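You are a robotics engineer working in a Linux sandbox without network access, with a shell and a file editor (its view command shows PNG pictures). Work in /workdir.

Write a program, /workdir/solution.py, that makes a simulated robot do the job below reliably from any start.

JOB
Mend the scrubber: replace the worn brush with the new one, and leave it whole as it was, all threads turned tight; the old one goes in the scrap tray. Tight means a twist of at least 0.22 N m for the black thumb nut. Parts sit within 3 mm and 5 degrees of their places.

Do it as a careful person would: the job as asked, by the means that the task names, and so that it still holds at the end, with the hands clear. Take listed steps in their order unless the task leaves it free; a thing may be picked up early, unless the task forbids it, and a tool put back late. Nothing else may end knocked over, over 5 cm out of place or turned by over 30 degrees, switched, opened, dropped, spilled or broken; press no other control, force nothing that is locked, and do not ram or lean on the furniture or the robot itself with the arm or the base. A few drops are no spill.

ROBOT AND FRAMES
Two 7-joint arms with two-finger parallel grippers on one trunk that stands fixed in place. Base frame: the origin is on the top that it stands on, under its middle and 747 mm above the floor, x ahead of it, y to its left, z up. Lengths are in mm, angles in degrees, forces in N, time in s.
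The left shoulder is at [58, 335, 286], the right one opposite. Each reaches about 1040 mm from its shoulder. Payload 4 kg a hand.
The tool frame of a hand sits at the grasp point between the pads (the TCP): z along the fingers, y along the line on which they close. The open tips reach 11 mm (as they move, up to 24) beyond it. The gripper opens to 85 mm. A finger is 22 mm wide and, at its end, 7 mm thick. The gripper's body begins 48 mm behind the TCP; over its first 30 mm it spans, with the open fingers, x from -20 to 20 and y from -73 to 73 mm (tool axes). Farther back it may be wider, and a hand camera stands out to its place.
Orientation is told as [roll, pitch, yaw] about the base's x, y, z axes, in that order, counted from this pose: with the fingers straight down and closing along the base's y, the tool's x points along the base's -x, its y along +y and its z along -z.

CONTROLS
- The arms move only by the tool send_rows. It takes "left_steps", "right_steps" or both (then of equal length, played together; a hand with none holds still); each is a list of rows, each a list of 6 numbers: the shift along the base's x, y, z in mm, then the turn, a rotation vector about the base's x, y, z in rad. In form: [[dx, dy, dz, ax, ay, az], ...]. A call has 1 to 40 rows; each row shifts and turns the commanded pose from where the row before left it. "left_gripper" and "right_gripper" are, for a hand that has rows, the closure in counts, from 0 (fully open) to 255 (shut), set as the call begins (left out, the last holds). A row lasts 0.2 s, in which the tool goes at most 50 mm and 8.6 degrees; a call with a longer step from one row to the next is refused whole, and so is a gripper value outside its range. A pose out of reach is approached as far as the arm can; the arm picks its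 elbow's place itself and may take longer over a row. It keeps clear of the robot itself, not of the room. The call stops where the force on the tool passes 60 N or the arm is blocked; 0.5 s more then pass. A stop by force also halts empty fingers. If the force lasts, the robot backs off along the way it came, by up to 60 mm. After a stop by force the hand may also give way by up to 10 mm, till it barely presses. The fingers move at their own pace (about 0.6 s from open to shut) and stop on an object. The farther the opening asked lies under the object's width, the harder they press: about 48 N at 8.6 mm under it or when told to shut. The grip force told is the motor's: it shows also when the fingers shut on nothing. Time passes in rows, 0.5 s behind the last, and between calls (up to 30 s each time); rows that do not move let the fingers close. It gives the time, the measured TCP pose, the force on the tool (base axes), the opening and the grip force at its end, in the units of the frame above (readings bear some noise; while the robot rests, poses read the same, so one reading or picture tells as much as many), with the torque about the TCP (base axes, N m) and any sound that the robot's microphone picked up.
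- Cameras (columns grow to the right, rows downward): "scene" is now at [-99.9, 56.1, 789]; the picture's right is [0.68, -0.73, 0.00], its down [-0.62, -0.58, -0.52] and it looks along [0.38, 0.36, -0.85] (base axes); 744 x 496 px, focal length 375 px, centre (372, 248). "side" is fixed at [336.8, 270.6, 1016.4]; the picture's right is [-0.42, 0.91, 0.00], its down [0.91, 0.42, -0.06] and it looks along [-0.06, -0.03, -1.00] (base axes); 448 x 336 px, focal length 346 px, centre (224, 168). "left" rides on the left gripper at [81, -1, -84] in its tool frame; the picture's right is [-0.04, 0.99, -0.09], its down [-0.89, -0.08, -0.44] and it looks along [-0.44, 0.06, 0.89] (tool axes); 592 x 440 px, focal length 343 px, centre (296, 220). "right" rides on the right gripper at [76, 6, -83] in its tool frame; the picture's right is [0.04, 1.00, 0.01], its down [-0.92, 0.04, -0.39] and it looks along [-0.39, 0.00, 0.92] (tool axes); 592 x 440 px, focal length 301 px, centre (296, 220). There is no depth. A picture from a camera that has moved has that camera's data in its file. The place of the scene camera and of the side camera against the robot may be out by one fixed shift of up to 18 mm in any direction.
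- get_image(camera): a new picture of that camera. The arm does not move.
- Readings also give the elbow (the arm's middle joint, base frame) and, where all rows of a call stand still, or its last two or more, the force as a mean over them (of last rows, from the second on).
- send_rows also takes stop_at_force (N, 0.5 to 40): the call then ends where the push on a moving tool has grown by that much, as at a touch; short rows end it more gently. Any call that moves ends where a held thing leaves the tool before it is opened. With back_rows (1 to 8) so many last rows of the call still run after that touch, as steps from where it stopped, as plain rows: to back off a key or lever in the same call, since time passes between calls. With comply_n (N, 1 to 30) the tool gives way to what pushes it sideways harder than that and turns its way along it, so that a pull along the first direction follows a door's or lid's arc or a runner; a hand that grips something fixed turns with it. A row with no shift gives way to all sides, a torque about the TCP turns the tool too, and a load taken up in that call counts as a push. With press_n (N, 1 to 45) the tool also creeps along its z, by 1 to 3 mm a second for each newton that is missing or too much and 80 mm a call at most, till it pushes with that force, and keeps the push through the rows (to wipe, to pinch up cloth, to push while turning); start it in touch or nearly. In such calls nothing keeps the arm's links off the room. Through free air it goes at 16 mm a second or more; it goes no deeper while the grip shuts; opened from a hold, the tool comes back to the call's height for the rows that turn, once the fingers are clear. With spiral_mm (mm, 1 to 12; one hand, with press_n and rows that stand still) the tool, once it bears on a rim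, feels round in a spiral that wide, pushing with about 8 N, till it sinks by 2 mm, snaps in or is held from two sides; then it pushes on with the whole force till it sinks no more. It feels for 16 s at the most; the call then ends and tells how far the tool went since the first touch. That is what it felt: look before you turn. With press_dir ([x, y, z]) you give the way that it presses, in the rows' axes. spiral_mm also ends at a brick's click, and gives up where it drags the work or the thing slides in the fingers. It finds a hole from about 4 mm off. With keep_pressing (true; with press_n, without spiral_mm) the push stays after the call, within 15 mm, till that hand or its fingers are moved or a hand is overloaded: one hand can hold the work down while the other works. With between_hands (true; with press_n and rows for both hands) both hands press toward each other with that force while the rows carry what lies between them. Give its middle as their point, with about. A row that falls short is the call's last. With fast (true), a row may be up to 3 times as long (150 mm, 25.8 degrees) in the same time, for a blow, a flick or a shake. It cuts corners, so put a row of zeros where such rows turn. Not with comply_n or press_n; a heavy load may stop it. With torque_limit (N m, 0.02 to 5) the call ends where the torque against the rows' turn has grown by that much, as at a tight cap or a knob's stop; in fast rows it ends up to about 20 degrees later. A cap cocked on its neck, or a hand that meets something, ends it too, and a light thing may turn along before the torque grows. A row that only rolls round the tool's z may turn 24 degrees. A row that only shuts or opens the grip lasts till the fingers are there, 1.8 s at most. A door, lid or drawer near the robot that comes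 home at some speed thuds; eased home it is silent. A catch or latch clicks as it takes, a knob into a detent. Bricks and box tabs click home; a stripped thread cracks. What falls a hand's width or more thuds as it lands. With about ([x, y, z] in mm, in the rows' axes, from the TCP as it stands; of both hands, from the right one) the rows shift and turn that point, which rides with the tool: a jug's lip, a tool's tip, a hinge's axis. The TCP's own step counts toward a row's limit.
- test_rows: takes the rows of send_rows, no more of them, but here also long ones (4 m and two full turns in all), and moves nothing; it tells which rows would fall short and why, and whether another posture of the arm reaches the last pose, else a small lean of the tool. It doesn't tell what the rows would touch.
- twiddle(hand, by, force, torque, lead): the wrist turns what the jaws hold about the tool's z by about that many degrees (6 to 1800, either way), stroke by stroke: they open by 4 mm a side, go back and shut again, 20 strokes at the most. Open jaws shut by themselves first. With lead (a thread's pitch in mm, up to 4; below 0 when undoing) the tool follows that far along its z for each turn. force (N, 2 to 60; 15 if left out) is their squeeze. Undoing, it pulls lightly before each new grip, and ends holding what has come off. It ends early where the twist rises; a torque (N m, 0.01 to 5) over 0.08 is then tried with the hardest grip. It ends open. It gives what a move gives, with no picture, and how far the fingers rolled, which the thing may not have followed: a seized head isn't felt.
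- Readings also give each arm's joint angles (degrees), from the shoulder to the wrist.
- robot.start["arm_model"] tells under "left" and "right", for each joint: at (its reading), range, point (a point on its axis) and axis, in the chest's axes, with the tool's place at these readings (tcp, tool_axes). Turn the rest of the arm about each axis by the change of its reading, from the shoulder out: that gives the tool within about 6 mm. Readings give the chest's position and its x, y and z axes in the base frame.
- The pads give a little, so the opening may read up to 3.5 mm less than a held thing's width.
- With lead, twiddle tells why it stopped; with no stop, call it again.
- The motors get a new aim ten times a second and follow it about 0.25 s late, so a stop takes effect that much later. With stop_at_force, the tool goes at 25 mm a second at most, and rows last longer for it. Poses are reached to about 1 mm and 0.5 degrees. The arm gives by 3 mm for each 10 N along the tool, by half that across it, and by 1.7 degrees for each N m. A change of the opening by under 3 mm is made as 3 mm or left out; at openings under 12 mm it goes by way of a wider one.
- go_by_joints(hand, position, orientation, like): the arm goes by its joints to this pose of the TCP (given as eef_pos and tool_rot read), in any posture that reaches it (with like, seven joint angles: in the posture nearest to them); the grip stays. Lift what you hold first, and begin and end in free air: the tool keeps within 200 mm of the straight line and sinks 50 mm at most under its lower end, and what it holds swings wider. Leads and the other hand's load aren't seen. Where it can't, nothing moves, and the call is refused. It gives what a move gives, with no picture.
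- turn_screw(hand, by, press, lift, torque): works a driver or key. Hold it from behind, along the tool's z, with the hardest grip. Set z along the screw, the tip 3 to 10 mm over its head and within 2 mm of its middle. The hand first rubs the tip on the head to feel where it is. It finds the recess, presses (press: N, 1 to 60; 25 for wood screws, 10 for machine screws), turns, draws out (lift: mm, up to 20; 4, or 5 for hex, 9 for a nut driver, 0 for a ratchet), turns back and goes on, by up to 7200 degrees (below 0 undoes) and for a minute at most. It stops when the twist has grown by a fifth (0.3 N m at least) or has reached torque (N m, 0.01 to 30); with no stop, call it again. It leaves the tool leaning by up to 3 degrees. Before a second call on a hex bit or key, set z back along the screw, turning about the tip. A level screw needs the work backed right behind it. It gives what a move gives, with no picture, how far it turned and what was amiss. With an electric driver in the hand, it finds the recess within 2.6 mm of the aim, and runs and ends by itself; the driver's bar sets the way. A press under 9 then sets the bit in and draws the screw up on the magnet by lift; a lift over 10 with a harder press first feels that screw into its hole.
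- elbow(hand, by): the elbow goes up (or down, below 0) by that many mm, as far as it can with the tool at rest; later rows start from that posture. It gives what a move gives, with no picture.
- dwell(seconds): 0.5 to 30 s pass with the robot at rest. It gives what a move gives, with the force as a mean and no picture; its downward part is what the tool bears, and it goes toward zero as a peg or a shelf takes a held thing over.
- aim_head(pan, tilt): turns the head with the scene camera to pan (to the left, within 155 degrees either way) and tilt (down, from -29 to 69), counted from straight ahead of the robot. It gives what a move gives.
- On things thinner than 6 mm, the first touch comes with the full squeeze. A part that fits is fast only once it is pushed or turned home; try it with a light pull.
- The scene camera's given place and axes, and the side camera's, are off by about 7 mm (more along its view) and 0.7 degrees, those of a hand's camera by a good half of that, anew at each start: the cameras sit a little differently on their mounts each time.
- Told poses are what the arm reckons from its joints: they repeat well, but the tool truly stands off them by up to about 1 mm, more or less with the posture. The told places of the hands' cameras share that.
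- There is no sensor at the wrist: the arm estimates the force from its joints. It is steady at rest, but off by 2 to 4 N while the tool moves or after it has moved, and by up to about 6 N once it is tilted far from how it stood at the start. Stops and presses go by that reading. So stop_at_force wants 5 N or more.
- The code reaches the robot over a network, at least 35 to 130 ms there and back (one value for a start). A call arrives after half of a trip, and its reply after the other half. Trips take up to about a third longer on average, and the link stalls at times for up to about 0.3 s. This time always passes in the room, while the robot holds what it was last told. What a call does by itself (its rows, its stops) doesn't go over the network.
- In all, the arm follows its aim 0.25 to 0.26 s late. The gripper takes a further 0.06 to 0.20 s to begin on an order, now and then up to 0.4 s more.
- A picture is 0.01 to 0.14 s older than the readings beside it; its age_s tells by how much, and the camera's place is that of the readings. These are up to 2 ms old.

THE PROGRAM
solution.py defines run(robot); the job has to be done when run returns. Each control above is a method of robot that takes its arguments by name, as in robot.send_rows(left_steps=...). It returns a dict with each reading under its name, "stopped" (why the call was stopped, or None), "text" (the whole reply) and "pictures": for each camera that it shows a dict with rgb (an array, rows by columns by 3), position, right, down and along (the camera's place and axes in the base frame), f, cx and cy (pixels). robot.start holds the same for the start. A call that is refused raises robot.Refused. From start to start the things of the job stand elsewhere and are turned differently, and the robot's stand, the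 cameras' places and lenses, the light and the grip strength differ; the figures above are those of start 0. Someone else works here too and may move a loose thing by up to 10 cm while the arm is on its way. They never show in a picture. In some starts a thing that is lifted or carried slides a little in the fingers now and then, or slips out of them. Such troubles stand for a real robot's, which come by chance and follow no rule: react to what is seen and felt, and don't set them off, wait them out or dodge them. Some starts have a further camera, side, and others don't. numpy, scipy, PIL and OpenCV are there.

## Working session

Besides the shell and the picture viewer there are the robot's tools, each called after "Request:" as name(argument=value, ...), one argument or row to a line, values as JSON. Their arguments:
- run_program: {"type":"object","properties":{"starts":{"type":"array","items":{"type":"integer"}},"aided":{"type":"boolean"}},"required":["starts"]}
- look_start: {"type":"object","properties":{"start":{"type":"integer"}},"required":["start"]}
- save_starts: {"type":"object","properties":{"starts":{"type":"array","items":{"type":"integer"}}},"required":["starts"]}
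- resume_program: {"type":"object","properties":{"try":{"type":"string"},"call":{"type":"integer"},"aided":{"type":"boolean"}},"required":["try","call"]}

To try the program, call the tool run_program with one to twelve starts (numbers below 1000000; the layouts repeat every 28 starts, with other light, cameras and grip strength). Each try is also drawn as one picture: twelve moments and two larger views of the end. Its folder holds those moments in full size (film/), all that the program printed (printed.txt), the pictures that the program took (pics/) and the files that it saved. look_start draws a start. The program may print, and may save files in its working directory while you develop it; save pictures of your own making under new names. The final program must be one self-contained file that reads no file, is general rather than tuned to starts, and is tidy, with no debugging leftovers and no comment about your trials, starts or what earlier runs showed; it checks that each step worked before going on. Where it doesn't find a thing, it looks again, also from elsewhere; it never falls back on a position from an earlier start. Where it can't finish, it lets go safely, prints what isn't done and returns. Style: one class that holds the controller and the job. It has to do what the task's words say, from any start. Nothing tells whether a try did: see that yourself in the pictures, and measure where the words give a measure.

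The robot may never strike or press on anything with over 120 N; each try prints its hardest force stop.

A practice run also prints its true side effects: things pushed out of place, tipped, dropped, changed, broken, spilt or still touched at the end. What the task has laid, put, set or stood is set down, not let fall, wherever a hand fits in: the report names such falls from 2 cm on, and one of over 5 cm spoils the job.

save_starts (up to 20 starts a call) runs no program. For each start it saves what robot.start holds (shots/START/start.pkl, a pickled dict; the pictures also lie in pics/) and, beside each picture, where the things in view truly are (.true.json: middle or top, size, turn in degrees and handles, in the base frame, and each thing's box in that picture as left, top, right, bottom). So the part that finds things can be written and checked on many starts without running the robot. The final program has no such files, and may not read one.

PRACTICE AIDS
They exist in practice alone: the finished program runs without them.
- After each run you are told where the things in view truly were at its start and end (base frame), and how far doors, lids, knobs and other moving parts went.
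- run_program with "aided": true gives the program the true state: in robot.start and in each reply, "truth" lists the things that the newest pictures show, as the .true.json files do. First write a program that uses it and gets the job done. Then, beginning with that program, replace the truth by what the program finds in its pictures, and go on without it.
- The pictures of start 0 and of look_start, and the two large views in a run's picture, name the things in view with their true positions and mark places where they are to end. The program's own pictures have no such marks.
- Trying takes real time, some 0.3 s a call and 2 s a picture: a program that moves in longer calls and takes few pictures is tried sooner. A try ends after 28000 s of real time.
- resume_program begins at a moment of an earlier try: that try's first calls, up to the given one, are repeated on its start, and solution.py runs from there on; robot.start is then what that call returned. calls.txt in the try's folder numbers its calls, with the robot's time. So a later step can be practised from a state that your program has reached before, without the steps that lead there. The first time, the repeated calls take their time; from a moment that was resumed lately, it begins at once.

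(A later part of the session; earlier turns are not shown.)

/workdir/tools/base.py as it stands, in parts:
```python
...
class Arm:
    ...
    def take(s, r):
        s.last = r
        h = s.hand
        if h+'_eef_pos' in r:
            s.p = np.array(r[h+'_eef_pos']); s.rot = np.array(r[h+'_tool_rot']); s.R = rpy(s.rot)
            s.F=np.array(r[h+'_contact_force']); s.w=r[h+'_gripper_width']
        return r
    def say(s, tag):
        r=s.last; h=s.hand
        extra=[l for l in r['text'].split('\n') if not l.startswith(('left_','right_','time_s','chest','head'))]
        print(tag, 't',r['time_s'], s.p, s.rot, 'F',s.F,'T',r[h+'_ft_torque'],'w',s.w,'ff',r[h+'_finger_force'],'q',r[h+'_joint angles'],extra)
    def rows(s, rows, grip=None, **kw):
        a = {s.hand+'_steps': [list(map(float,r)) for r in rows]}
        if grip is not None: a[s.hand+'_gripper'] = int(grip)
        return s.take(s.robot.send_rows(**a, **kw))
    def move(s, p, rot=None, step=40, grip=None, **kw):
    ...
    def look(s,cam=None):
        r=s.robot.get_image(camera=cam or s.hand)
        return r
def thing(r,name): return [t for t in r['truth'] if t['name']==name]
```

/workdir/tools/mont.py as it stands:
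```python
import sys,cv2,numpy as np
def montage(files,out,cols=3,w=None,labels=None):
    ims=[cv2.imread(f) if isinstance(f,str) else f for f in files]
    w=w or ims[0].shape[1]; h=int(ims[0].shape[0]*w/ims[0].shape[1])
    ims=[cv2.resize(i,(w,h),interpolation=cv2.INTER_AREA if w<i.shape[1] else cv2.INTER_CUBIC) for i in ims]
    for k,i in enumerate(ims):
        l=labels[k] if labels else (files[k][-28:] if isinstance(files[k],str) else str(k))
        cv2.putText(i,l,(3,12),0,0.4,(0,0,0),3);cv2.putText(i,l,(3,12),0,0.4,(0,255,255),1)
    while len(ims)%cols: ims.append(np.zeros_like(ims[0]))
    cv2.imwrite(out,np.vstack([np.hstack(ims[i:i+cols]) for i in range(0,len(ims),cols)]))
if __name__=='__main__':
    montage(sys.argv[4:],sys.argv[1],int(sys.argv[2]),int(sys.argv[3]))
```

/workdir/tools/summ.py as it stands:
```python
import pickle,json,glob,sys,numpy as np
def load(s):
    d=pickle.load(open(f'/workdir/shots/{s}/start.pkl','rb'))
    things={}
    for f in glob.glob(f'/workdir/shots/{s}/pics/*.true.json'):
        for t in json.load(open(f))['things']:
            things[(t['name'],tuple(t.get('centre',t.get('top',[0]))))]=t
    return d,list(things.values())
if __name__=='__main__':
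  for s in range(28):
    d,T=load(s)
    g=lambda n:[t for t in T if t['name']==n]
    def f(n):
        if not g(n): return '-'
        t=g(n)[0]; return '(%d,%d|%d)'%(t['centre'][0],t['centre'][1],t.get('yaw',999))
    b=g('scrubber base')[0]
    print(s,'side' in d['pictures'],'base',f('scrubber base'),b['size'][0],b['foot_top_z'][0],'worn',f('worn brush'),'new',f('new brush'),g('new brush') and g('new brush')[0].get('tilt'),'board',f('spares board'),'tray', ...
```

View /workdir/tmp/m1.png

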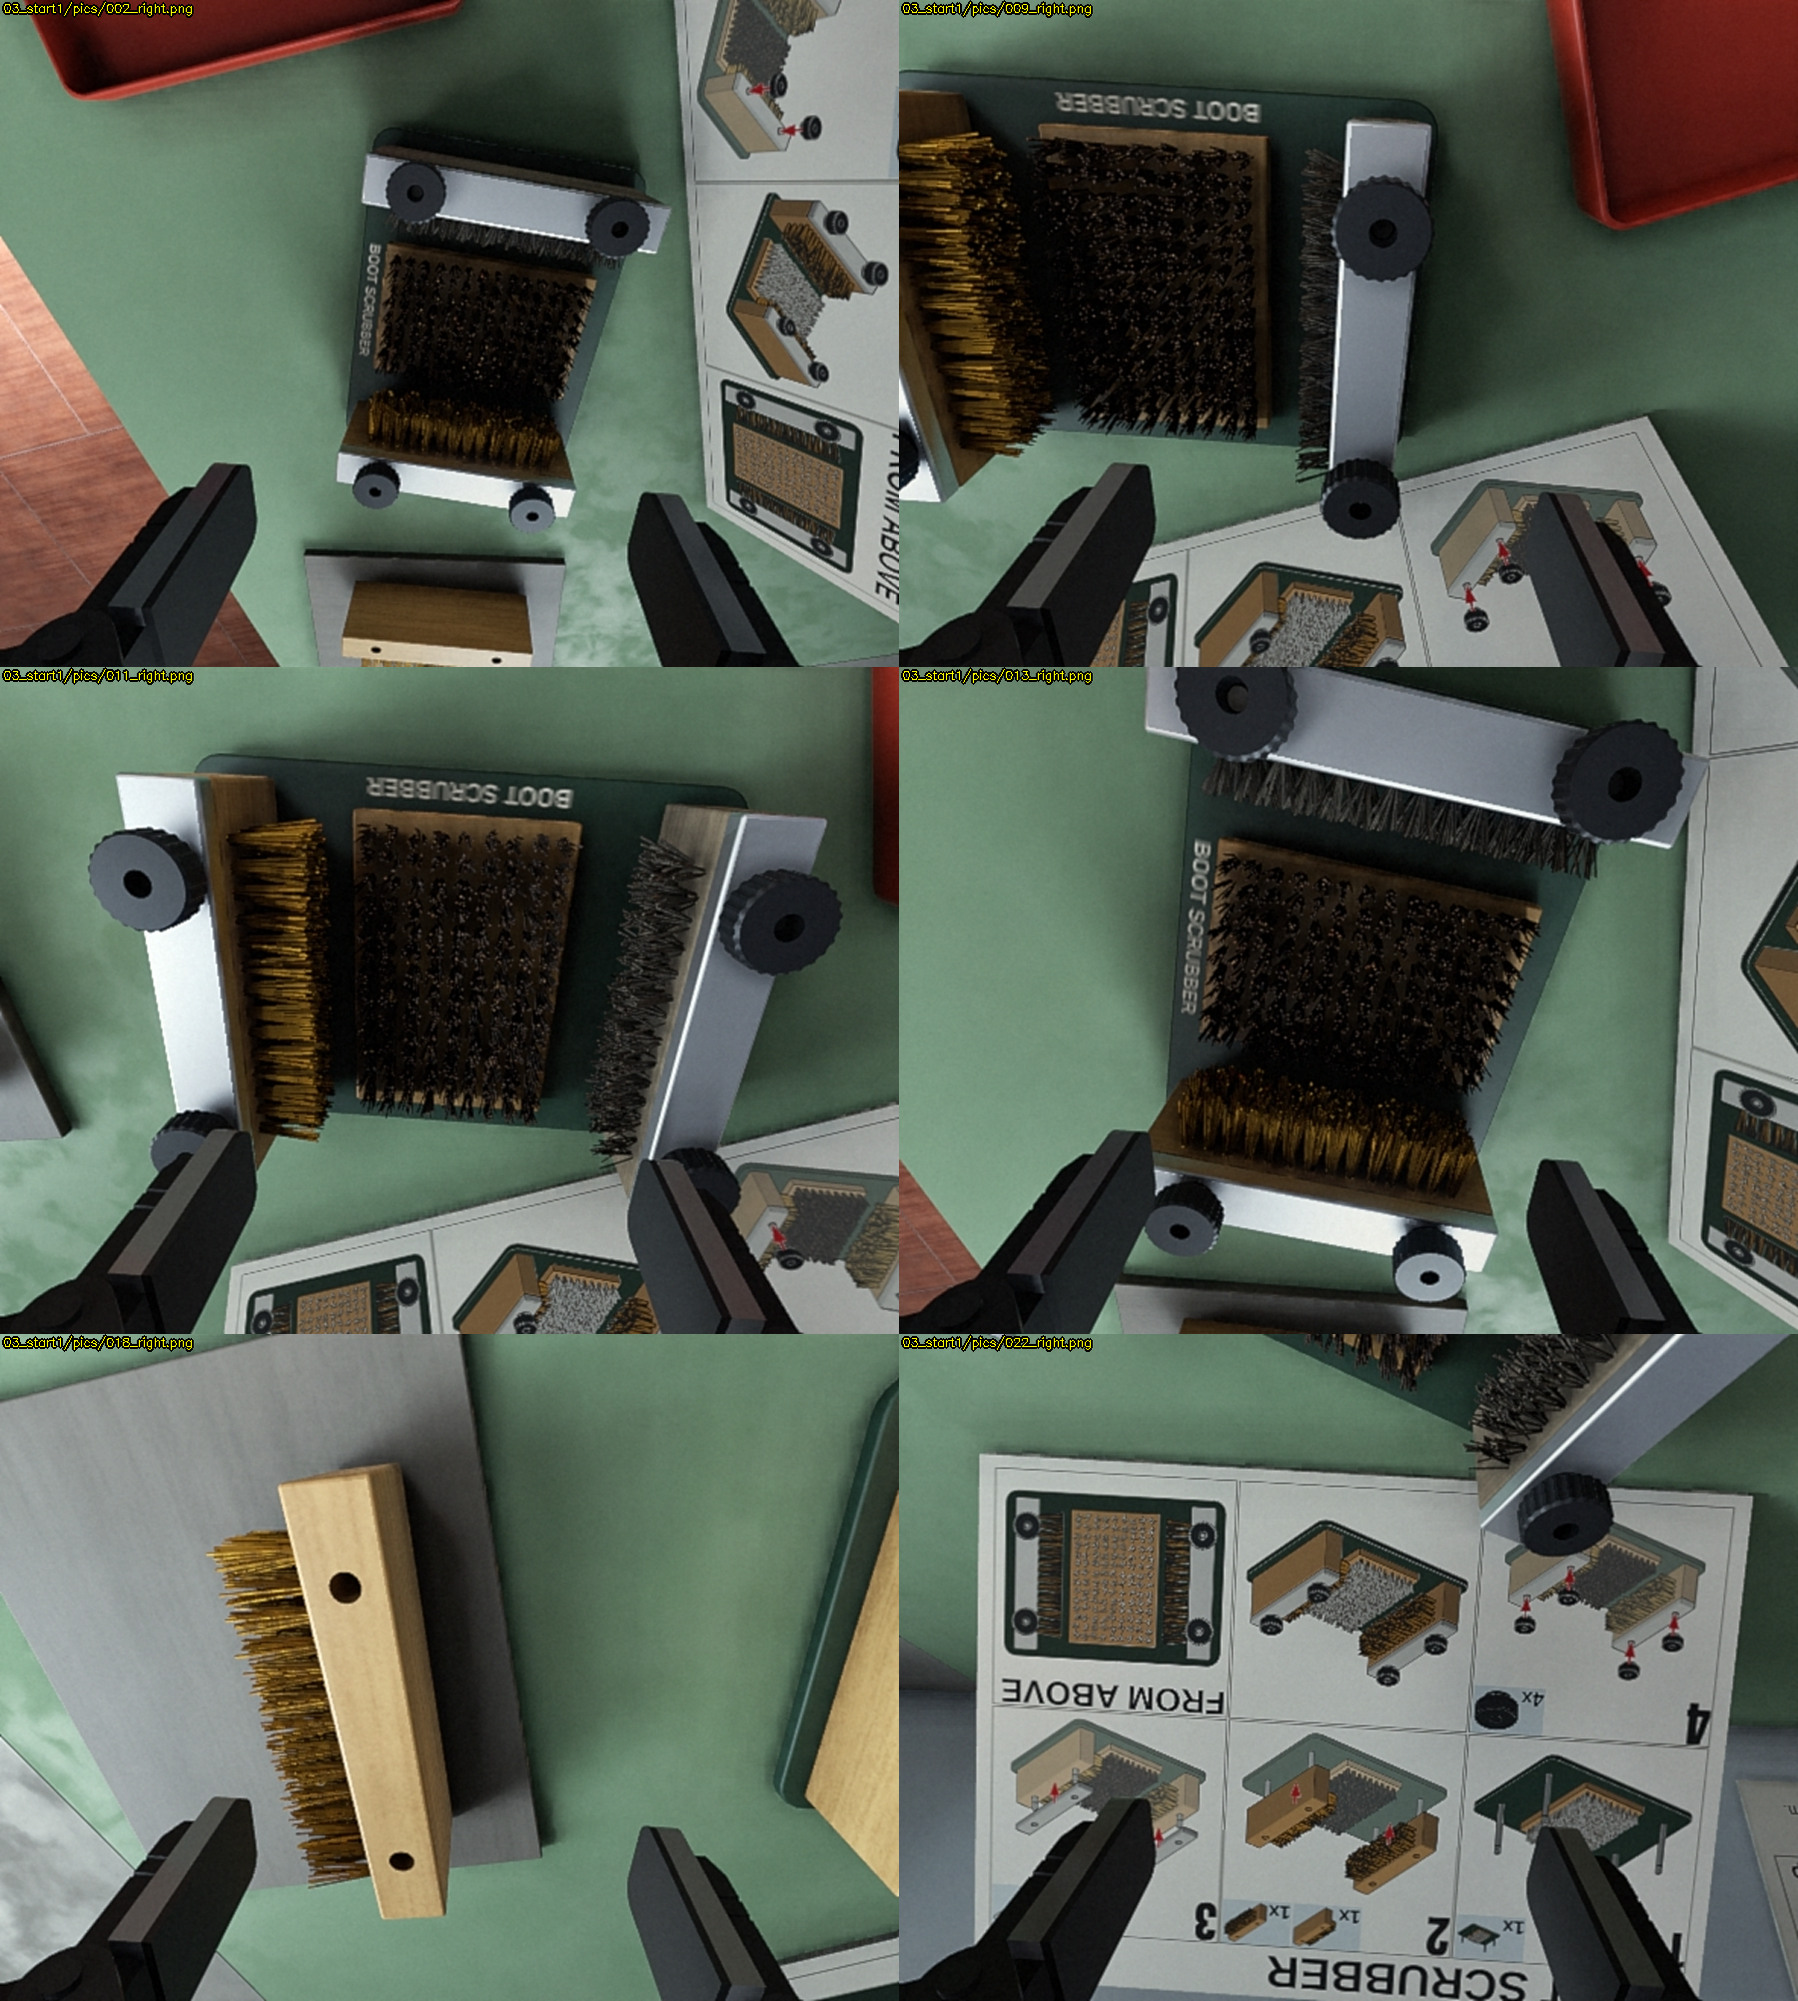

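```bash
cd /workdir; cat > tools/reach.py <<'E'
import sys; sys.path.insert(0,'tools')
from summ import *
S={'L':np.array([60,330]),'R':np.array([60,-330])}
for s in range(28):
    d,T=load(s); g=lambda n:[t for t in T if t['name']==n]
    b=g('scrubber base')[0]; w=np.array(g('worn brush')[0]['centre'][:2]); nb=g('new brush')[0]
    h='L' if b['centre'][1]>0 else 'R'; o='R' if h=='L' else 'L'
    nuts=sorted(g('black thumb nut'),key=lambda t:np.linalg.norm(t['centre'][:2]-w))
    v=nb['centre'][:2]-S[h]; az=np.degrees(np.arctan2(v[1],v[0]))
    print(s,h,'nuts r',[int(np.linalg.norm(n['centre'][:2]-S[h])) for n in nuts],'other',[int(np.linalg.norm(n['centre'][:2]-S[o])) for n in nuts[:2]],'loose',[int((n['yaw']-b['yaw'])%360) for n in nuts],'new r %d bristle dir rel radial %d'%(np.linalg.norm(v),(nb['yaw']-az+180)%360-180))
E
python3 tools/reach.py
cat tools/base.py > solution.py; cat >> solution.py <<'E'
import sys
def cnt(w): return int(np.clip((85-w)/85*255,0,255))
def run(robot):
    sys.stdout=open('log.txt','w',buffering=1)
    T=robot.start
    b=thing(T,'scrubber base')[0]; c=np.array(b['centre']); z0=b['foot_top_z'][0]
    a=Arm(robot,'right'); o=Arm(robot,'left')
    o.move([400,150,400]); o.say('idle')
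    yaw=b['yaw']
    u=np.array([np.cos(np.radians(yaw)),np.sin(np.radians(yaw)),0]); v=np.array([-u[1],u[0],0])
    w=np.array(thing(T,'worn brush')[0]['centre'])
    nuts=sorted([np.array(t['centre']) for t in thing(T,'black thumb nut')],key=lambda p:np.linalg.norm(p-w))
    Y=yaw+180
    a.move([480,-400,250],[0,0,60]);a.move([480,-400,250],[0,0,Y]); a.say('a')
    for g in (0,40,80,120,160,200,230,255,100):
        a.rows([[0]*6]*2,g); print(g,a.w)
    for i,n in enumerate(nuts[:2]):
        a.move(n+[0,0,50],[0,0,Y],grip=100); a.say('above'); a.look()
        a.move(n+[0,0,16],[0,0,Y],step=10,stop_at_force=8); a.say('at'); a.look()
        for k in range(3):
            r=a.take(robot.twiddle(hand='right',by=-1800,lead=-2.0,force=20,torque=0.8)); a.say('tw'); r2=a.look(); print([(t['centre'],t['yaw']) for t in thing(r2,'black thumb nut')])
            print({k:v for k,v in r.items() if not k.startswith(('left_','right_','text','truth','chest'))})
            if a.last['right_finger_force']>2: break
        a.move(a.p+[0,0,25]); a.say('lift'); a.look()
        q=n-90*u; 
        a.move([q[0],q[1],a.p[2]]); a.move([q[0],q[1],z0+40]); a.move([q[0],q[1],z0+10],step=3,stop_at_force=6); a.say('down'); a.look()
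        a.rows([[0]*6]*2,100); a.move([q[0],q[1],140]); a.look()
    a.move([w[0],w[1],140],[0,0,Y-90]); a.say('end'); a.look()
E
```

```text
0 L nuts r [245, 148, 258, 324] other [617, 635] loose [239, 45, 0, 0] new r 413 bristle dir rel radial 42
1 R nuts r [527, 440, 631, 560] other [810, 799] loose [292, 0, 0, 0] new r 758 bristle dir rel radial -30
2 R nuts r [373, 426, 604, 568] other [837, 942] loose [0, 0, 0, 0] new r 814 bristle dir rel radial 42
3 R nuts r [308, 352, 540, 512] other [856, 951] loose [295, 105, 0, 0] new r 756 bristle dir rel radial 14
4 R nuts r [283, 173, 328, 240] other [668, 636] loose [0, 0, 0, 0] new r 428 bristle dir rel radial -172
5 R nuts r [373, 425, 568, 604] other [871, 832] loose [117, 120, 0, 0] new r 799 bristle dir rel radial -81
6 R nuts r [465, 371, 492, 566] other [769, 760] loose [0, 36, 0, 0] new r 732 bristle dir rel radial 152
7 L nuts r [429, 403, 610, 593] other [854, 908] loose [250, 205, 0, 0] new r 849 bristle dir rel radial -145
8 R nuts r [260, 201, 431, 399] other [658, 728] loose [132, 0, 0, 0] new r 567 bristle dir rel radial 166
9 R nuts r [416, 358, 572, 533] other [816, 846] loose [0, 272, 0, 0] new r 806 bristle dir rel radial -46
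10 R nuts r [368, 333, 548, 525] other [861, 900] loose [37, 0, 0, 0] new r 698 bristle dir rel radial -46
11 L nuts r [290, 387, 442, 511] other [592, 536] loose [0, 46, 0, 0] new r 701 bristle dir rel radial -5
12 R nuts r [438, 498, 621, 664] other [854, 820] loose [302, 0, 0, 0] new r 858 bristle dir rel radial -37
13 R nuts r [411, 387, 591, 607] other [881, 782] loose [171, 0, 0, 0] new r 753 bristle dir rel radial -53
14 R nuts r [453, 471, 649, 636] other [956, 905] loose [36, 0, 0, 0] new r 852 bristle dir rel radial 87
15 R nuts r [397, 456, 610, 568] other [835, 803] loose [78, 0, 0, 0] new r 736 bristle dir rel radial -23
16 L nuts r [358, 268, 392, 459] other [635, 659] loose [170, 147, 0, 0] new r 563 bristle dir rel radial -53
17 R nuts r [380, 445, 558, 605] other [871, 852] loose [152, 220, 0, 0] new r 756 bristle dir rel radial 145
18 R nuts r [453, 386, 571, 618] other [916, 922] loose [4, 0, 0, 0] new r 760 bristle dir rel radial -173
19 R nuts r [335, 425, 469, 538] other [740, 735] loose [359, 0, 0, 0] new r 693 bristle dir rel radial 57
20 R nuts r [344, 335, 539, 534] other [964, 904] loose [0, 291, 0, 0] new r 730 bristle dir rel radial -25
21 R nuts r [417, 377, 560, 588] other [879, 912] loose [0, 210, 0, 0] new r 737 bristle dir rel radial -134
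22 R nuts r [392, 420, 598, 616] other [892, 831] loose [339, 0, 0, 0] new r 738 bristle dir rel radial -164
23 R nuts r [382, 467, 586, 521] other [834, 843] loose [0, 151, 0, 0] new r 758 bristle dir rel radial -37
24 L nuts r [379, 441, 601, 556] other [855, 830] loose [208, 6, 0, 0] new r 719 bristle dir rel radial -95
25 R nuts r [265, 362, 484, 417] other [772, 779] loose [0, 0, 0, 0] new r 681 bristle dir rel radial -169
26 L nuts r [300, 394, 397, 304] other [643, 691] loose [275, 0, 0, 0] new r 555 bristle dir rel radial -58
27 R nuts r [498, 489, 668, 674] other [998, 931] loose [0, 133, 0, 0] new r 831 bristle dir rel radial -73
```

Request:
run_program(
  starts=[1],
  aided=true,
)

```text
start 1: the program ran to its end; ended at 213 s after 48 calls; force stops 0; side effects: none; picture: runs/004_start1/film.png
truly, at the start (base frame, mm): scrubber base middle [590.0, -392.0, 34.0], turned -59.0 degrees; new brush middle [754.0, -635.0, 28.0], turned -54.0 degrees; clamp bar middle [543.0, -312.0, 62.0], turned -59.0 degrees; side brush middle [631.0, -460.0, 30.0], turned 121.0 degrees; clamp bar middle [638.0, -471.0, 62.0], turned 121.0 degrees; black thumb nut middle [500.0, -338.0, 76.0], turned -59.0 degrees; black thumb nut middle [586.0, -287.0, 77.0], turned -127.0 degrees; black thumb nut middle [595.0, -497.0, 76.0], turned -59.0 degrees; black thumb nut middle [681.0, -446.0, 76.0], turned -59.0 degrees; worn brush middle [547.0, -318.0, 30.0], turned -59.0 degrees; scrub scrap top [330.0, -299.0, -5.0], turned -38.0 degrees; boot scrubber leaflet middle [735.0, -201.0, 119.0], turned -36.0 degrees; scrap tray middle [330.0, -299.0, 7.0], turned -38.0 degrees
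truly, at the end (base frame, mm): scrubber base middle [591.0, -392.0, 34.0], turned -59.0 degrees; new brush middle [754.0, -635.0, 28.0], turned -54.0 degrees; clamp bar middle [544.0, -312.0, 62.0], turned -59.0 degrees; side brush middle [631.0, -460.0, 30.0], turned 121.0 degrees; clamp bar middle [638.0, -471.0, 62.0], turned 121.0 degrees; black thumb nut middle [500.0, -338.0, 76.0], turned -59.0 degrees; black thumb nut middle [540.0, -209.0, 0.0], turned -52.0 degrees; black thumb nut middle [595.0, -497.0, 76.0], turned -59.0 degrees; black thumb nut middle [681.0, -446.0, 76.0], turned -59.0 degrees; worn brush middle [547.0, -318.0, 30.0], turned -59.0 degrees; scrub scrap top [321.0, -299.0, -5.0], turned -35.0 degrees; boot scrubber leaflet middle [735.0, -201.0, 119.0], turned -36.0 degrees; scrap tray middle [321.0, -299.0, 7.0], turned -35.0 degrees; spares board middle [776.0, -670.0, -5.0], turned -50.0 degrees
```

```bash
cd /workdir; cat $(ls -d runs/* | tail -1)/log.txt | sed "s/right joints allow a turn about the tool's z of//"
```

```text
idle t 2.3 [399.9 150.6 399.8] [-0.1 -0.1  0. ] F [ 0.2 -1.8  1. ] T [0.18, 0.09, 0.02] w 85.3 ff 0.2 q [26.0, 9.6, -2.0, 78.9, 0.3, 91.5, 152.1] ["left joints allow a turn about the tool's z of: [20.0, -340.0]"]
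a t 6.7 [ 479.7 -401.   250.2] [1.00e-01 1.00e-01 1.21e+02] F [-0.3  1.4  0.2] T [0.0, 0.08, -0.01] w 85.3 ff 0.2 q [-8.3, 18.9, 1.8, 94.3, -0.5, 66.8, -48.8] [": [190.0, -290.0]"]
0 85.3
40 72.4
80 58.3
120 45.1
160 31.3
200 18.4
230 8.9
255 0.0
100 51.6
above t 20.1 [ 585.7 -287.7  127.7] [-1.000e-01 -2.000e-01  1.208e+02] F [-1.  -0.3 -0.1] T [0.27, -0.07, -0.09] w 51.6 ff 0.2 q [4.8, 39.2, 0.8, 84.6, -0.9, 56.2, -62.8] [": [150.0, -280.0]"]
at t 22.9 [ 586.5 -285.9   92.3] [ -0.2  -0.2 121.3] F [-0.6  0.5  1.4] T [0.21, -0.01, 0.1] w 51.6 ff 0.1 q [5.0, 42.1, 0.8, 86.4, -1.0, 51.4, -62.4] [": [160.0, -280.0]"]
tw t 84.7 [ 587.1 -286.6   95.8] [ 0.   0.3 21.1] F [0.3 1.2 0.8] T [0.08, 0.02, -0.15] w 41.6 ff 0.1 q [-23.0, 54.3, -53.2, 84.4, 45.9, 64.9, 162.3] ['fingers rolled: -800.0', 'strokes: 5']
[([500.0, -338.0, 76.0], -59.0), ([587.0, -287.0, 79.0], -50.0), ([595.0, -497.0, 76.0], -59.0), ([681.0, -446.0, 76.0], -59.0)]
{'stopped': None, 'time_s': 84.7, 'head pan, tilt': [-28.4, 50.8], 'fingers rolled': -800.0, 'strokes': 5, 'pictures': {}}
tw t 154.3 [ 586.4 -286.8   99.5] [ 0.2 -0.6 20.3] F [0.5 0.6 1. ] T [0.08, 0.02, -0.02] w 41.6 ff 0.0 q [-22.5, 52.2, -50.3, 85.5, 43.0, 62.3, 163.3] ['fingers rolled: -720.0', 'strokes: 5']
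[([500.0, -338.0, 76.0], -59.0), ([587.0, -287.0, 82.0], -53.0), ([595.0, -497.0, 76.0], -59.0), ([681.0, -446.0, 76.0], -59.0)]
{'stopped': None, 'time_s': 154.3, 'head pan, tilt': [-28.4, 50.8], 'fingers rolled': -720.0, 'strokes': 5, 'pictures': {}}
tw t 188.9 [ 586.2 -286.9  106.3] [ 0.1 -0.2 20.6] F [-0.9  1.3 -0.8] T [-0.02, -0.1, -0.05] w 28.1 ff 54.7 q [-22.2, 51.6, -50.3, 84.7, 42.2, 63.6, 164.2] ['fingers rolled: -360.0', 'strokes: 3', 'stopped: it has come off its thread and is still held']
[([500.0, -338.0, 76.0], -59.0), ([587.0, -287.0, 89.0], -53.0), ([595.0, -497.0, 76.0], -59.0), ([681.0, -446.0, 76.0], -59.0)]
{'stopped': 'it has come off its thread and is still held', 'time_s': 188.9, 'head pan, tilt': [-28.4, 50.8], 'fingers rolled': -360.0, 'strokes': 3, 'pictures': {}}
lift t 189.8 [ 586.2 -286.9  131.9] [ 0.1 -0.3 20.6] F [-0.6  1.6  0.5] T [-0.01, -0.07, -0.08] w 28.1 ff 54.5 q [-22.6, 49.8, -51.5, 83.1, 40.5, 66.5, 165.4] [": [360.0, -20.0]"]
down t 194.2 [ 539.7 -209.5   17.5] [ 0.1 -0.2 20.6] F [-0.6  0.7  1.4] T [0.15, 0.04, 0.19] w 28.1 ff 54.7 q [-11.7, 55.6, -43.7, 95.5, 48.5, 49.4, 147.7] [": [360.0, -40.0]", "stopped in row 7 (right hand): the force on the tool changed by as much as was asked; the commanded pose now lies on the row's line, as far along as the tool got"]
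above t 199.6 [ 520.3 -267.9  133. ] [-0.1 -0.2 66.2] F [-1.4 -0.7 -0.1] T [0.41, -0.19, -0.06] w 51.6 ff 0.1 q [-26.3, 90.0, -117.8, 96.5, 86.7, 117.4, 175.2] ['right hand out of reach, approached as far as the arm can: row 7 (row 7: joint 6, 7 at its end (1 is at the shoulder); short by 10.0 mm and 7.0 degrees)', ": [360.0, 0.0]"]
at t 200.4 [ 519.6 -268.3  133.1] [-0.1 -0.1 66.7] F [-0.3 -0.4  0. ] T [0.31, -0.1, 0.01] w 51.6 ff 0.1 q [-26.4, 89.9, -117.7, 96.6, 86.6, 117.4, 175.6] ['right hand out of reach, approached as far as the arm can: row 1 (row 1: joint 6, 7 at its end (1 is at the shoulder); short by 9.0 mm and 6.0 degrees)', ": [360.0, 0.0]"]
tw t 203.2 [ 518.9 -268.3  133. ] [-0.1 -0.1 66.7] F [ 0.5  0.3 -0.5] T [0.19, 0.04, 0.07] w 0.0 ff 39.8 q [-26.3, 90.0, -117.7, 96.8, 86.5, 117.4, 175.5] ['fingers rolled: 0.0', 'strokes: 0', 'stopped: the jaws are shut, and hold nothing']
[([500.0, -338.0, 76.0], -59.0), ([540.0, -209.0, 0.0], -52.0), ([595.0, -497.0, 76.0], -59.0), ([681.0, -446.0, 76.0], -59.0)]
{'stopped': 'the jaws are shut, and hold nothing', 'time_s': 203.2, 'head pan, tilt': [-28.4, 50.8], 'fingers rolled': 0.0, 'strokes': 0, 'pictures': {}}
lift t 204.2 [ 519.2 -267.3  157.9] [-0.1 -0.1 66.7] F [-0.9  1.6 -0.1] T [-0.03, -0.19, -0.08] w 0.0 ff 39.7 q [-26.0, 87.0, -118.6, 94.9, 84.1, 118.1, 175.6] [": [360.0, 0.0]"]
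down t 207.8 [ 455.7 -259.6   46.4] [-0.5 -0.3 66.8] F [-0.4  1.   6. ] T [0.03, -0.11, -0.03] w 0.0 ff 45.0 q [-32.9, 86.4, -97.8, 113.4, 84.2, 95.6, 165.7] [": [360.0, -10.0]", "stopped in row 3 (right hand): the force on the tool changed by as much as was asked; the commanded pose now lies on the row's line, as far along as the tool got"]
end t 212.6 [ 547.6 -318.4  139.5] [ 0.1 -0.2 30.6] F [-1.2  2.1 -1.2] T [-0.07, -0.17, -0.01] w 51.6 ff 0.1 q [-36.1, 76.6, -100.3, 91.0, 76.2, 99.5, 153.2] [": [360.0, -20.0]"]
```

```bash
cd /workdir
cat > tools/base.py <<'E'
import numpy as np, cv2, pickle, sys
from scipy.spatial.transform import Rotation as Rot
DOWN = np.diag([-1.0, 1.0, -1.0])
def wrap(a): return (a+180)%360-180
def Rz(a): return Rot.from_euler('z',a,degrees=True).as_matrix()
def Ry(a): return Rot.from_euler('y',a,degrees=True).as_matrix()
def Rx(a): return Rot.from_euler('x',a,degrees=True).as_matrix()
def hand(h,pitch=0,roll=0): return Rz(h)@Rx(roll)@Ry(pitch)@np.diag([1.,-1,-1])
def dirv(a): return np.array([np.cos(np.radians(a)),np.sin(np.radians(a)),0])
def ang(v): return np.degrees(np.arctan2(v[1],v[0]))
def cnt(w): return int(np.clip(round((85.3-w)/0.335),0,255))
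SHOTS=[]
class Arm:
    def __init__(s, robot, name):
        s.robot, s.hand = robot, name
        s.S=np.array([60,330 if name=='left' else -330,286.])
        s.take(robot.start)
    def take(s, r):
        h = s.hand
        if h+'_eef_pos' in r:
            s.last = r
            s.p = np.array(r[h+'_eef_pos']); s.rot = np.array(r[h+'_tool_rot']); s.R = Rot.from_euler('xyz',s.rot,degrees=True).as_matrix()@DOWN
            s.F=np.array(r[h+'_contact_force']); s.w=r[h+'_gripper_width']; s.T=np.array(r[h+'_ft_torque'])
        return r
    def say(s, tag):
        r=s.last; h=s.hand
        extra=[l[:150] for l in r['text'].split('\n') if not l.startswith(('left_','right_','time_s','chest','head')) and 'joints allow' not in l]
        print(tag, 't',r['time_s'], r[h+'_eef_pos'], r[h+'_tool_rot'], 'F',r[h+'_contact_force'],'Tz',s.T[2],'w',s.w,'ff',r[h+'_finger_force'],'q3,7',r[h+'_joint angles'][2::4],extra or '')
    def rows(s, rows, w=None, **kw):
        a = {s.hand+'_steps': [list(map(float,r)) for r in rows]}
        if w is not None: a[s.hand+'_gripper'] = cnt(w)
        return s.take(s.robot.send_rows(**a, **kw))
    def az(s,p): return ang(np.array(p)-s.S)
    def move(s, p, R=None, step=40, w=None, **kw):
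        p=np.array(p,float); R=s.R if R is None else R
        h0,h1=ang(s.R[:,0]),ang(R[:,0]); a0,a1=s.az(s.p),s.az(p)
        turn=wrap(a1-a0)+wrap(h1-a1)-wrap(h0-a0)
        l0=Rot.from_matrix(s.R@hand(h0).T).as_rotvec(); l1=Rot.from_matrix(R@hand(h1).T).as_rotvec()
        n=int(max(1,np.ceil(np.linalg.norm(p-s.p)/step),np.ceil((abs(turn)+np.degrees(np.linalg.norm(l1-l0)))/8)))
        Rs=[Rot.from_rotvec(l0+(l1-l0)*t).as_matrix()@hand(h0+turn*t) for t in np.linspace(0,1,n+1)]
        rows=[np.r_[(p-s.p)/n,Rot.from_matrix(Rs[i+1]@Rs[i].T).as_rotvec()] for i in range(n)]
        for i in range(0,n,40):
            r=s.rows(rows[i:i+40], w, **kw)
            if r['stopped']: break
        return r
    def fine(s,p,R,tol=0.2,n=4):
        for i in range(n):
            if np.linalg.norm(s.p-p)<tol and np.degrees(Rot.from_matrix(R@s.R.T).magnitude())<0.15: break
            s.move(p,R)
    def roll(s,deg,dz=0,step=23,**kw):
        n=int(np.ceil(abs(deg)/step))
        return s.rows([[0,0,dz/n,0,0,np.radians(deg)/n]]*n,**kw)
    def grip(s,w): return s.rows([[0]*6],w)
    def look(s,tag='',cam=None):
        r=s.robot.get_image(camera=cam or s.hand)
        pic=dict(r['pictures'][cam or s.hand]); pic.update(p=s.p.copy(),R=s.R.copy(),w=s.w,tag=tag,cam=cam or s.hand,truth=r.get('truth'),q=s.last[s.hand+'_joint angles'])
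        SHOTS.append(pic); pickle.dump(pic,open('shot%03d.pkl'%len(SHOTS),'wb'))
        return r
def thing(r,name): return [t for t in r['truth'] if t['name']==name]
E
cat tools/base.py > solution.py; cat >> solution.py <<'E'
def run(robot):
    sys.stdout=open('log.txt','w',buffering=1)
    T=robot.start
    b=thing(T,'scrubber base')[0]; c=np.array(b['centre']); z0=b['foot_top_z'][0]
    a=Arm(robot,'right'); o=Arm(robot,'left')
    o.move([400,150,400])
    yaw=b['yaw']; u=dirv(yaw); v=dirv(yaw+90); Z=np.array([0,0,1.])
    w=np.array(thing(T,'worn brush')[0]['centre'])
    nuts=sorted([np.array(t['centre']) for t in thing(T,'black thumb nut')],key=lambda p:np.linalg.norm(p-w))
    m=(nuts[0]+nuts[1])/2; az=a.az(m)
    cc=np.mean(nuts,0)
    for dh in (130,45,-45,-130):
        a.move(cc+170*Z,hand(az+dh)); a.say('cal'); a.look('cal')
    for dh,pt in ((-90,-25),(0,-25),(90,-25)):
        R=hand(az+dh,pt); a.move(cc+240*Z-R@[76,6,-83],R); a.say('cal'); a.look('cal')
    for i,n in enumerate(nuts[:2]):
        az=a.az(n)
        for dh in (90,-90):
            a.move(n+60*Z+45*dirv(az+dh),hand(az+dh),w=85); a.look('nut')
        R=hand(az-120)
        a.move(n+50*Z,R,w=42); a.move(n+19*Z,R,step=10); a.say('at')
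        for k in range(3): a.move(n+19*Z,R); a.say('fine')
        for k in range(12):
            a.grip(0); a.say('grip')
            a.roll(240,1.0); a.say('turned')
            if k>=6:
                a.rows([[0,0,1.5,0,0,0]]+[[0]*6]*2); a.say('pull')
                r=a.look('pull'); nz=min(thing(r,'black thumb nut'),key=lambda t:np.linalg.norm(t['centre']-n)); print(nz['centre'],nz['yaw'])
                if a.F[2]>-2: break
                a.rows([[0,0,-1.5,0,0,0]])
            a.grip(38); a.roll(-240)
        a.move(a.p+20*Z,step=5,stop_at_force=8); a.say('lift'); a.look('heldnut')
        q=m-65*u+ (50+45*i)*v
        a.move([q[0],q[1],a.p[2]],hand(yaw)); a.move([q[0],q[1],z0+40]); a.move([q[0],q[1],z0+10],step=3,stop_at_force=6); a.say('down')
        a.grip(45); a.move([q[0],q[1],140]); a.look('parked')
    R=hand(yaw+90)
    a.move([m[0],m[1],150],R,w=85); a.look('bar')
    a.move([m[0],m[1],115],R,w=0); a.move([m[0],m[1],70],R,step=2,stop_at_force=6); a.say('touch bar')
    zt=a.p[2]
    a.move(a.p+10*Z); a.grip(45); a.move([m[0],m[1],zt-8],R,step=3,stop_at_force=6); a.say('at bar'); a.grip(0); a.say('bar grip'); a.look('heldbar')
    a.move(a.p+35*Z,step=3,stop_at_force=10); a.say('bar lift'); a.look('heldbar')
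E
```

```text
(no output)
```

Request:
run_program(
  starts=[1],
  aided=true,
)

```text
start 1: the program ran to its end; ended at 272 s after 137 calls; force stops 0; side effects: scrub bar left is still touched; picture: runs/005_start1/film.png
truly, at the start (base frame, mm): scrubber base middle [590.0, -392.0, 34.0], turned -59.0 degrees; new brush middle [754.0, -635.0, 28.0], turned -54.0 degrees; clamp bar middle [543.0, -312.0, 62.0], turned -59.0 degrees; side brush middle [631.0, -460.0, 30.0], turned 121.0 degrees; clamp bar middle [638.0, -471.0, 62.0], turned 121.0 degrees; black thumb nut middle [500.0, -338.0, 76.0], turned -59.0 degrees; black thumb nut middle [586.0, -287.0, 77.0], turned -127.0 degrees; black thumb nut middle [595.0, -497.0, 76.0], turned -59.0 degrees; black thumb nut middle [681.0, -446.0, 76.0], turned -59.0 degrees; worn brush middle [547.0, -318.0, 30.0], turned -59.0 degrees; scrub scrap top [330.0, -299.0, -5.0], turned -38.0 degrees; boot scrubber leaflet middle [735.0, -201.0, 119.0], turned -36.0 degrees; scrap tray middle [330.0, -299.0, 7.0], turned -38.0 degrees
truly, at the end (base frame, mm): scrubber base middle [590.0, -392.0, 34.0], turned -59.0 degrees; new brush middle [754.0, -635.0, 28.0], turned -54.0 degrees; clamp bar middle [542.0, -313.0, 97.0], turned -59.0 degrees; side brush middle [631.0, -461.0, 30.0], turned 121.0 degrees; clamp bar middle [637.0, -471.0, 62.0], turned 121.0 degrees; black thumb nut middle [592.0, -209.0, 0.0], turned 127.0 degrees; black thumb nut middle [548.0, -233.0, 0.0], turned 168.0 degrees; black thumb nut middle [594.0, -497.0, 76.0], turned -59.0 degrees; black thumb nut middle [680.0, -446.0, 76.0], turned -59.0 degrees; worn brush middle [546.0, -319.0, 30.0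], turned -59.0 degrees; scrub scrap top [330.0, -299.0, -5.0], turned -38.0 degrees; scrap tray middle [330.0, -299.0, 7.0], turned -38.0 degrees; boot scrubber leaflet middle [756.0, -184.0, 119.0], turned -41.0 degrees; spares board middle [776.0, -670.0, -5.0], turned -50.0 degrees
```

```bash
cd /workdir; cat $(ls -d runs/* | tail -1)/log.txt | awk 'NR<=8 || NR<38 || /pull|lift|bar|down|^\[/'
```

```text
cal t 10.9 [592.0, -391.3, 246.8] [0.0, 0.0, -48.0] F [-0.3, 0.7, 0.1] Tz 0.15 w 85.3 ff 0.2 q3,7 [-36.1, 122.9] 
cal t 13.8 [590.4, -391.8, 245.8] [-0.2, 0.0, -132.8] F [-1.4, 1.3, 0.7] Tz -0.12 w 85.3 ff 0.1 q3,7 [-15.6, 47.4] 
cal t 16.9 [590.5, -391.7, 246.0] [0.2, -0.1, 136.9] F [0.0, 0.3, 0.6] Tz 0.02 w 85.3 ff 0.1 q3,7 [6.1, -33.8] 
cal t 19.7 [590.2, -392.1, 245.5] [0.0, 0.0, 52.2] F [-0.7, 0.2, 0.9] Tz -0.02 w 85.3 ff 0.2 q3,7 [26.3, -109.8] 
cal t 22.2 [596.2, -357.6, 209.3] [0.0, 25.1, 92.1] F [-0.9, 0.2, -0.1] Tz 0.07 w 85.3 ff 0.0 q3,7 [25.9, -96.4] 
cal t 26.0 [555.8, -388.7, 209.3] [0.1, 25.2, -177.9] F [-0.1, 0.6, -0.9] Tz -0.05 w 85.3 ff 0.1 q3,7 [-14.5, 10.6] 
cal t 29.9 [586.2, -425.6, 209.0] [0.1, 24.6, -88.0] F [0.7, 0.6, 1.3] Tz 0.03 w 85.3 ff 0.0 q3,7 [-42.8, 100.2] 
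at t 41.3 [586.8, -286.8, 95.4] [-0.1, -0.2, 65.0] F [-0.6, 1.4, 1.1] Tz 0.03 w 41.6 ff 0.1 q3,7 [21.8, -104.8] 
fine t 42.0 [585.3, -286.7, 96.7] [-0.1, 0.2, 64.5] F [-1.2, 1.0, 1.3] Tz 0.03 w 41.6 ff 0.1 q3,7 [22.3, -105.6] 
fine t 42.8 [586.2, -286.9, 95.6] [0.4, -0.3, 64.5] F [-0.9, 0.4, 0.7] Tz -0.07 w 41.6 ff 0.0 q3,7 [21.8, -105.0] 
fine t 43.6 [586.5, -287.1, 96.5] [-0.1, 0.2, 65.0] F [-0.1, 2.3, 0.2] Tz 0.04 w 41.6 ff 0.1 q3,7 [22.1, -105.1] 
grip t 44.8 [586.4, -287.4, 96.1] [-0.1, 0.3, 65.0] F [-0.3, 2.5, 0.9] Tz 0.0 w 28.1 ff 54.7 q3,7 [22.1, -105.1] 
turned t 48.9 [586.2, -286.2, 96.6] [0.0, 0.1, -54.5] F [-1.1, 5.8, -3.0] Tz -0.17 w 28.1 ff 54.9 q3,7 [-70.4, 77.8] 
grip t 56.0 [586.4, -287.0, 96.8] [-0.2, 0.2, 64.7] F [-1.3, 1.2, 0.6] Tz 0.01 w 28.4 ff 54.6 q3,7 [65.3, -79.9] 
turned t 59.7 [586.2, -286.5, 97.4] [0.0, 0.2, -54.7] F [-2.6, 4.9, -1.7] Tz -0.09 w 28.1 ff 55.0 q3,7 [-60.0, 83.0] 
grip t 66.7 [586.2, -287.2, 98.4] [-0.1, 0.0, 64.7] F [-1.8, 1.1, 0.6] Tz -0.02 w 28.4 ff 54.5 q3,7 [63.1, -80.9] 
turned t 70.5 [585.9, -286.4, 98.9] [0.1, 0.0, -54.7] F [-1.2, 4.7, -2.3] Tz -0.03 w 28.4 ff 55.2 q3,7 [-65.1, 80.2] 
grip t 77.5 [586.3, -286.9, 99.6] [-0.2, 0.0, 64.7] F [1.8, 0.2, 1.0] Tz -0.11 w 28.4 ff 54.8 q3,7 [64.5, -80.3] 
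turned t 81.5 [586.4, -287.0, 100.1] [-0.1, -0.1, -54.7] F [-1.5, 3.0, -0.2] Tz -0.09 w 28.4 ff 55.0 q3,7 [-62.2, 81.8] 
grip t 87.8 [586.3, -287.1, 101.1] [-0.2, 0.0, 64.8] F [-2.6, 1.5, 1.1] Tz 0.02 w 28.4 ff 54.8 q3,7 [66.1, -79.5] 
turned t 91.5 [586.2, -286.7, 101.6] [0.0, 0.0, -54.9] F [-0.8, 4.9, -1.0] Tz -0.07 w 28.1 ff 54.0 q3,7 [-65.5, 80.1] 
grip t 97.8 [586.5, -286.9, 101.4] [-0.2, 0.2, 65.0] F [-0.4, 1.7, 0.3] Tz 0.01 w 28.4 ff 55.0 q3,7 [64.5, -80.3] 
turned t 101.5 [586.4, -286.6, 102.0] [0.0, 0.0, -54.7] F [-0.7, 4.7, -2.7] Tz -0.01 w 28.1 ff 54.9 q3,7 [-61.0, 82.5] 
grip t 108.5 [586.5, -287.2, 102.6] [0.0, 0.1, 64.9] F [-0.6, 0.2, -0.3] Tz -0.07 w 28.4 ff 54.7 q3,7 [68.8, -78.4] 
turned t 112.2 [586.2, -286.6, 103.2] [0.0, 0.3, -54.6] F [-2.9, 4.4, -3.1] Tz -0.12 w 28.1 ff 54.2 q3,7 [-65.8, 80.6] 
pull t 113.4 [586.2, -286.7, 103.2] [0.3, 0.4, -54.5] F [-2.1, 5.1, -4.9] Tz -0.09 w 28.1 ff 55.3 q3,7 [-66.0, 80.6] 
[586.0, -287.0, 82.0] 113.0
grip t 121.0 [586.2, -287.4, 103.9] [-0.1, 0.1, 65.0] F [-1.9, 0.9, 1.3] Tz -0.19 w 28.4 ff 54.3 q3,7 [62.7, -81.3] 
turned t 125.0 [586.4, -287.1, 105.3] [0.1, 0.3, -55.0] F [-1.5, 1.5, 0.5] Tz -0.05 w 28.4 ff 54.4 q3,7 [-66.0, 80.3] 
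pull t 126.2 [586.4, -287.1, 106.3] [0.1, 0.2, -55.1] F [-0.6, 1.1, 0.4] Tz -0.15 w 28.4 ff 54.6 q3,7 [-65.9, 80.2] 
[586.0, -287.0, 85.0] -7.0
lift t 127.7 [586.2, -287.4, 127.2] [0.1, 0.2, -55.1] F [-1.5, 0.0, -0.9] Tz -0.17 w 28.4 ff 54.5 q3,7 [-66.8, 81.4] 
down t 136.0 [552.7, -231.8, 21.3] [-0.1, 0.0, 121.2] F [0.5, 0.4, 1.4] Tz 0.12 w 28.4 ff 54.8 q3,7 [-20.2, -89.1] ["stopped in row 6 (right hand): the force on the tool changed by as much as was asked; the commanded pose now lies on the row's line, as far along as t"]
at t 152.2 [499.1, -338.2, 95.2] [0.1, 0.0, 58.9] F [-1.0, 1.0, 0.9] Tz 0.14 w 42.4 ff 0.0 q3,7 [-8.3, -126.0] 
fine t 153.0 [500.4, -337.8, 95.3] [0.1, 0.0, 58.9] F [-0.9, 0.9, 0.1] Tz 0.05 w 42.4 ff 0.1 q3,7 [-8.2, -126.0] 
fine t 153.7 [500.3, -337.9, 95.4] [0.1, 0.0, 58.9] F [-1.0, 0.9, 0.1] Tz 0.05 w 42.4 ff 0.0 q3,7 [-8.2, -126.0] 
fine t 154.7 [500.0, -338.5, 95.3] [-0.2, 0.0, 59.3] F [-1.2, 0.8, 0.0] Tz 0.08 w 42.4 ff 0.1 q3,7 [-8.2, -125.9] 
pull t 220.3 [499.8, -339.6, 102.1] [-0.3, -0.4, -60.6] F [0.7, -1.0, -3.6] Tz -0.05 w 28.9 ff 54.6 q3,7 [-68.3, 71.3] 
[499.0, -339.0, 81.0] -177.0
pull t 231.7 [499.4, -339.2, 102.6] [0.1, -0.4, -60.5] F [0.1, -2.1, -6.9] Tz -0.06 w 28.9 ff 55.5 q3,7 [-70.2, 70.2] 
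[499.0, -339.0, 82.0] 64.0
pull t 243.3 [499.4, -338.6, 105.6] [-0.2, -0.3, -60.7] F [0.6, -0.3, 0.3] Tz -0.06 w 28.9 ff 54.7 q3,7 [-69.1, 71.1] 
[499.0, -338.0, 84.0] -55.0
lift t 244.8 [499.8, -338.0, 125.6] [-0.2, -0.2, -60.8] F [-0.1, 1.8, 0.6] Tz -0.04 w 28.9 ff 54.7 q3,7 [-70.6, 72.7] 
down t 253.1 [591.8, -208.2, 20.8] [-0.1, 0.3, 121.1] F [1.0, 0.8, 1.2] Tz 0.1 w 28.9 ff 54.3 q3,7 [-21.0, -89.4] ["stopped in row 6 (right hand): the force on the tool changed by as much as was asked; the commanded pose now lies on the row's line, as far along as t"]
touch bar t 263.4 [543.1, -312.4, 91.1] [-0.2, -0.1, -149.1] F [-1.8, 0.9, 2.3] Tz 0.18 w 0.0 ff 43.9 q3,7 [-45.1, -3.4] ["stopped in row 15 (right hand): the force on the tool changed by as much as was asked; the commanded pose now lies on the row's line, as far along as "]
at bar t 267.1 [542.9, -312.3, 82.5] [-0.2, -0.1, -148.7] F [-0.2, 1.1, 0.9] Tz 0.11 w 45.6 ff 0.0 q3,7 [-44.3, -3.3] 
bar grip t 268.8 [542.8, -312.4, 82.5] [-0.2, -0.1, -148.7] F [0.0, 1.5, 0.5] Tz 0.05 w 25.1 ff 55.1 q3,7 [-44.3, -3.4] 
bar lift t 271.9 [542.5, -312.6, 117.7] [-0.2, -0.1, -148.7] F [-0.1, 1.6, 0.0] Tz -0.16 w 25.1 ff 54.9 q3,7 [-46.2, -1.0] 
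```

```bash
cd /workdir; cat > tools/sh.py <<'E'
import pickle,glob,sys,cv2,numpy as np
sys.path.insert(0,'/workdir/tools')
from mont import montage
def shots(run):
    d=glob.glob(f'/workdir/runs/{run}*')[0]
    return [pickle.load(open(f,'rb')) for f in sorted(glob.glob(d+'/shot*.pkl'))]
if __name__=='__main__':
    S=shots(sys.argv[1]); cols=int(sys.argv[2]); w=int(sys.argv[3]); idx=[int(i) for i in sys.argv[4:]] or range(len(S))
    montage([S[i]['rgb'][:,:,::-1].copy() for i in idx],'/workdir/tmp/m1.png',cols,w,[f"{i} {S[i]['tag']}" for i in idx])
E
python3 tools/sh.py 005 4 480 0 1 2 3 4 5 6 7 8 10 11 12 20 21 22 19
```

```text
(no output)
```

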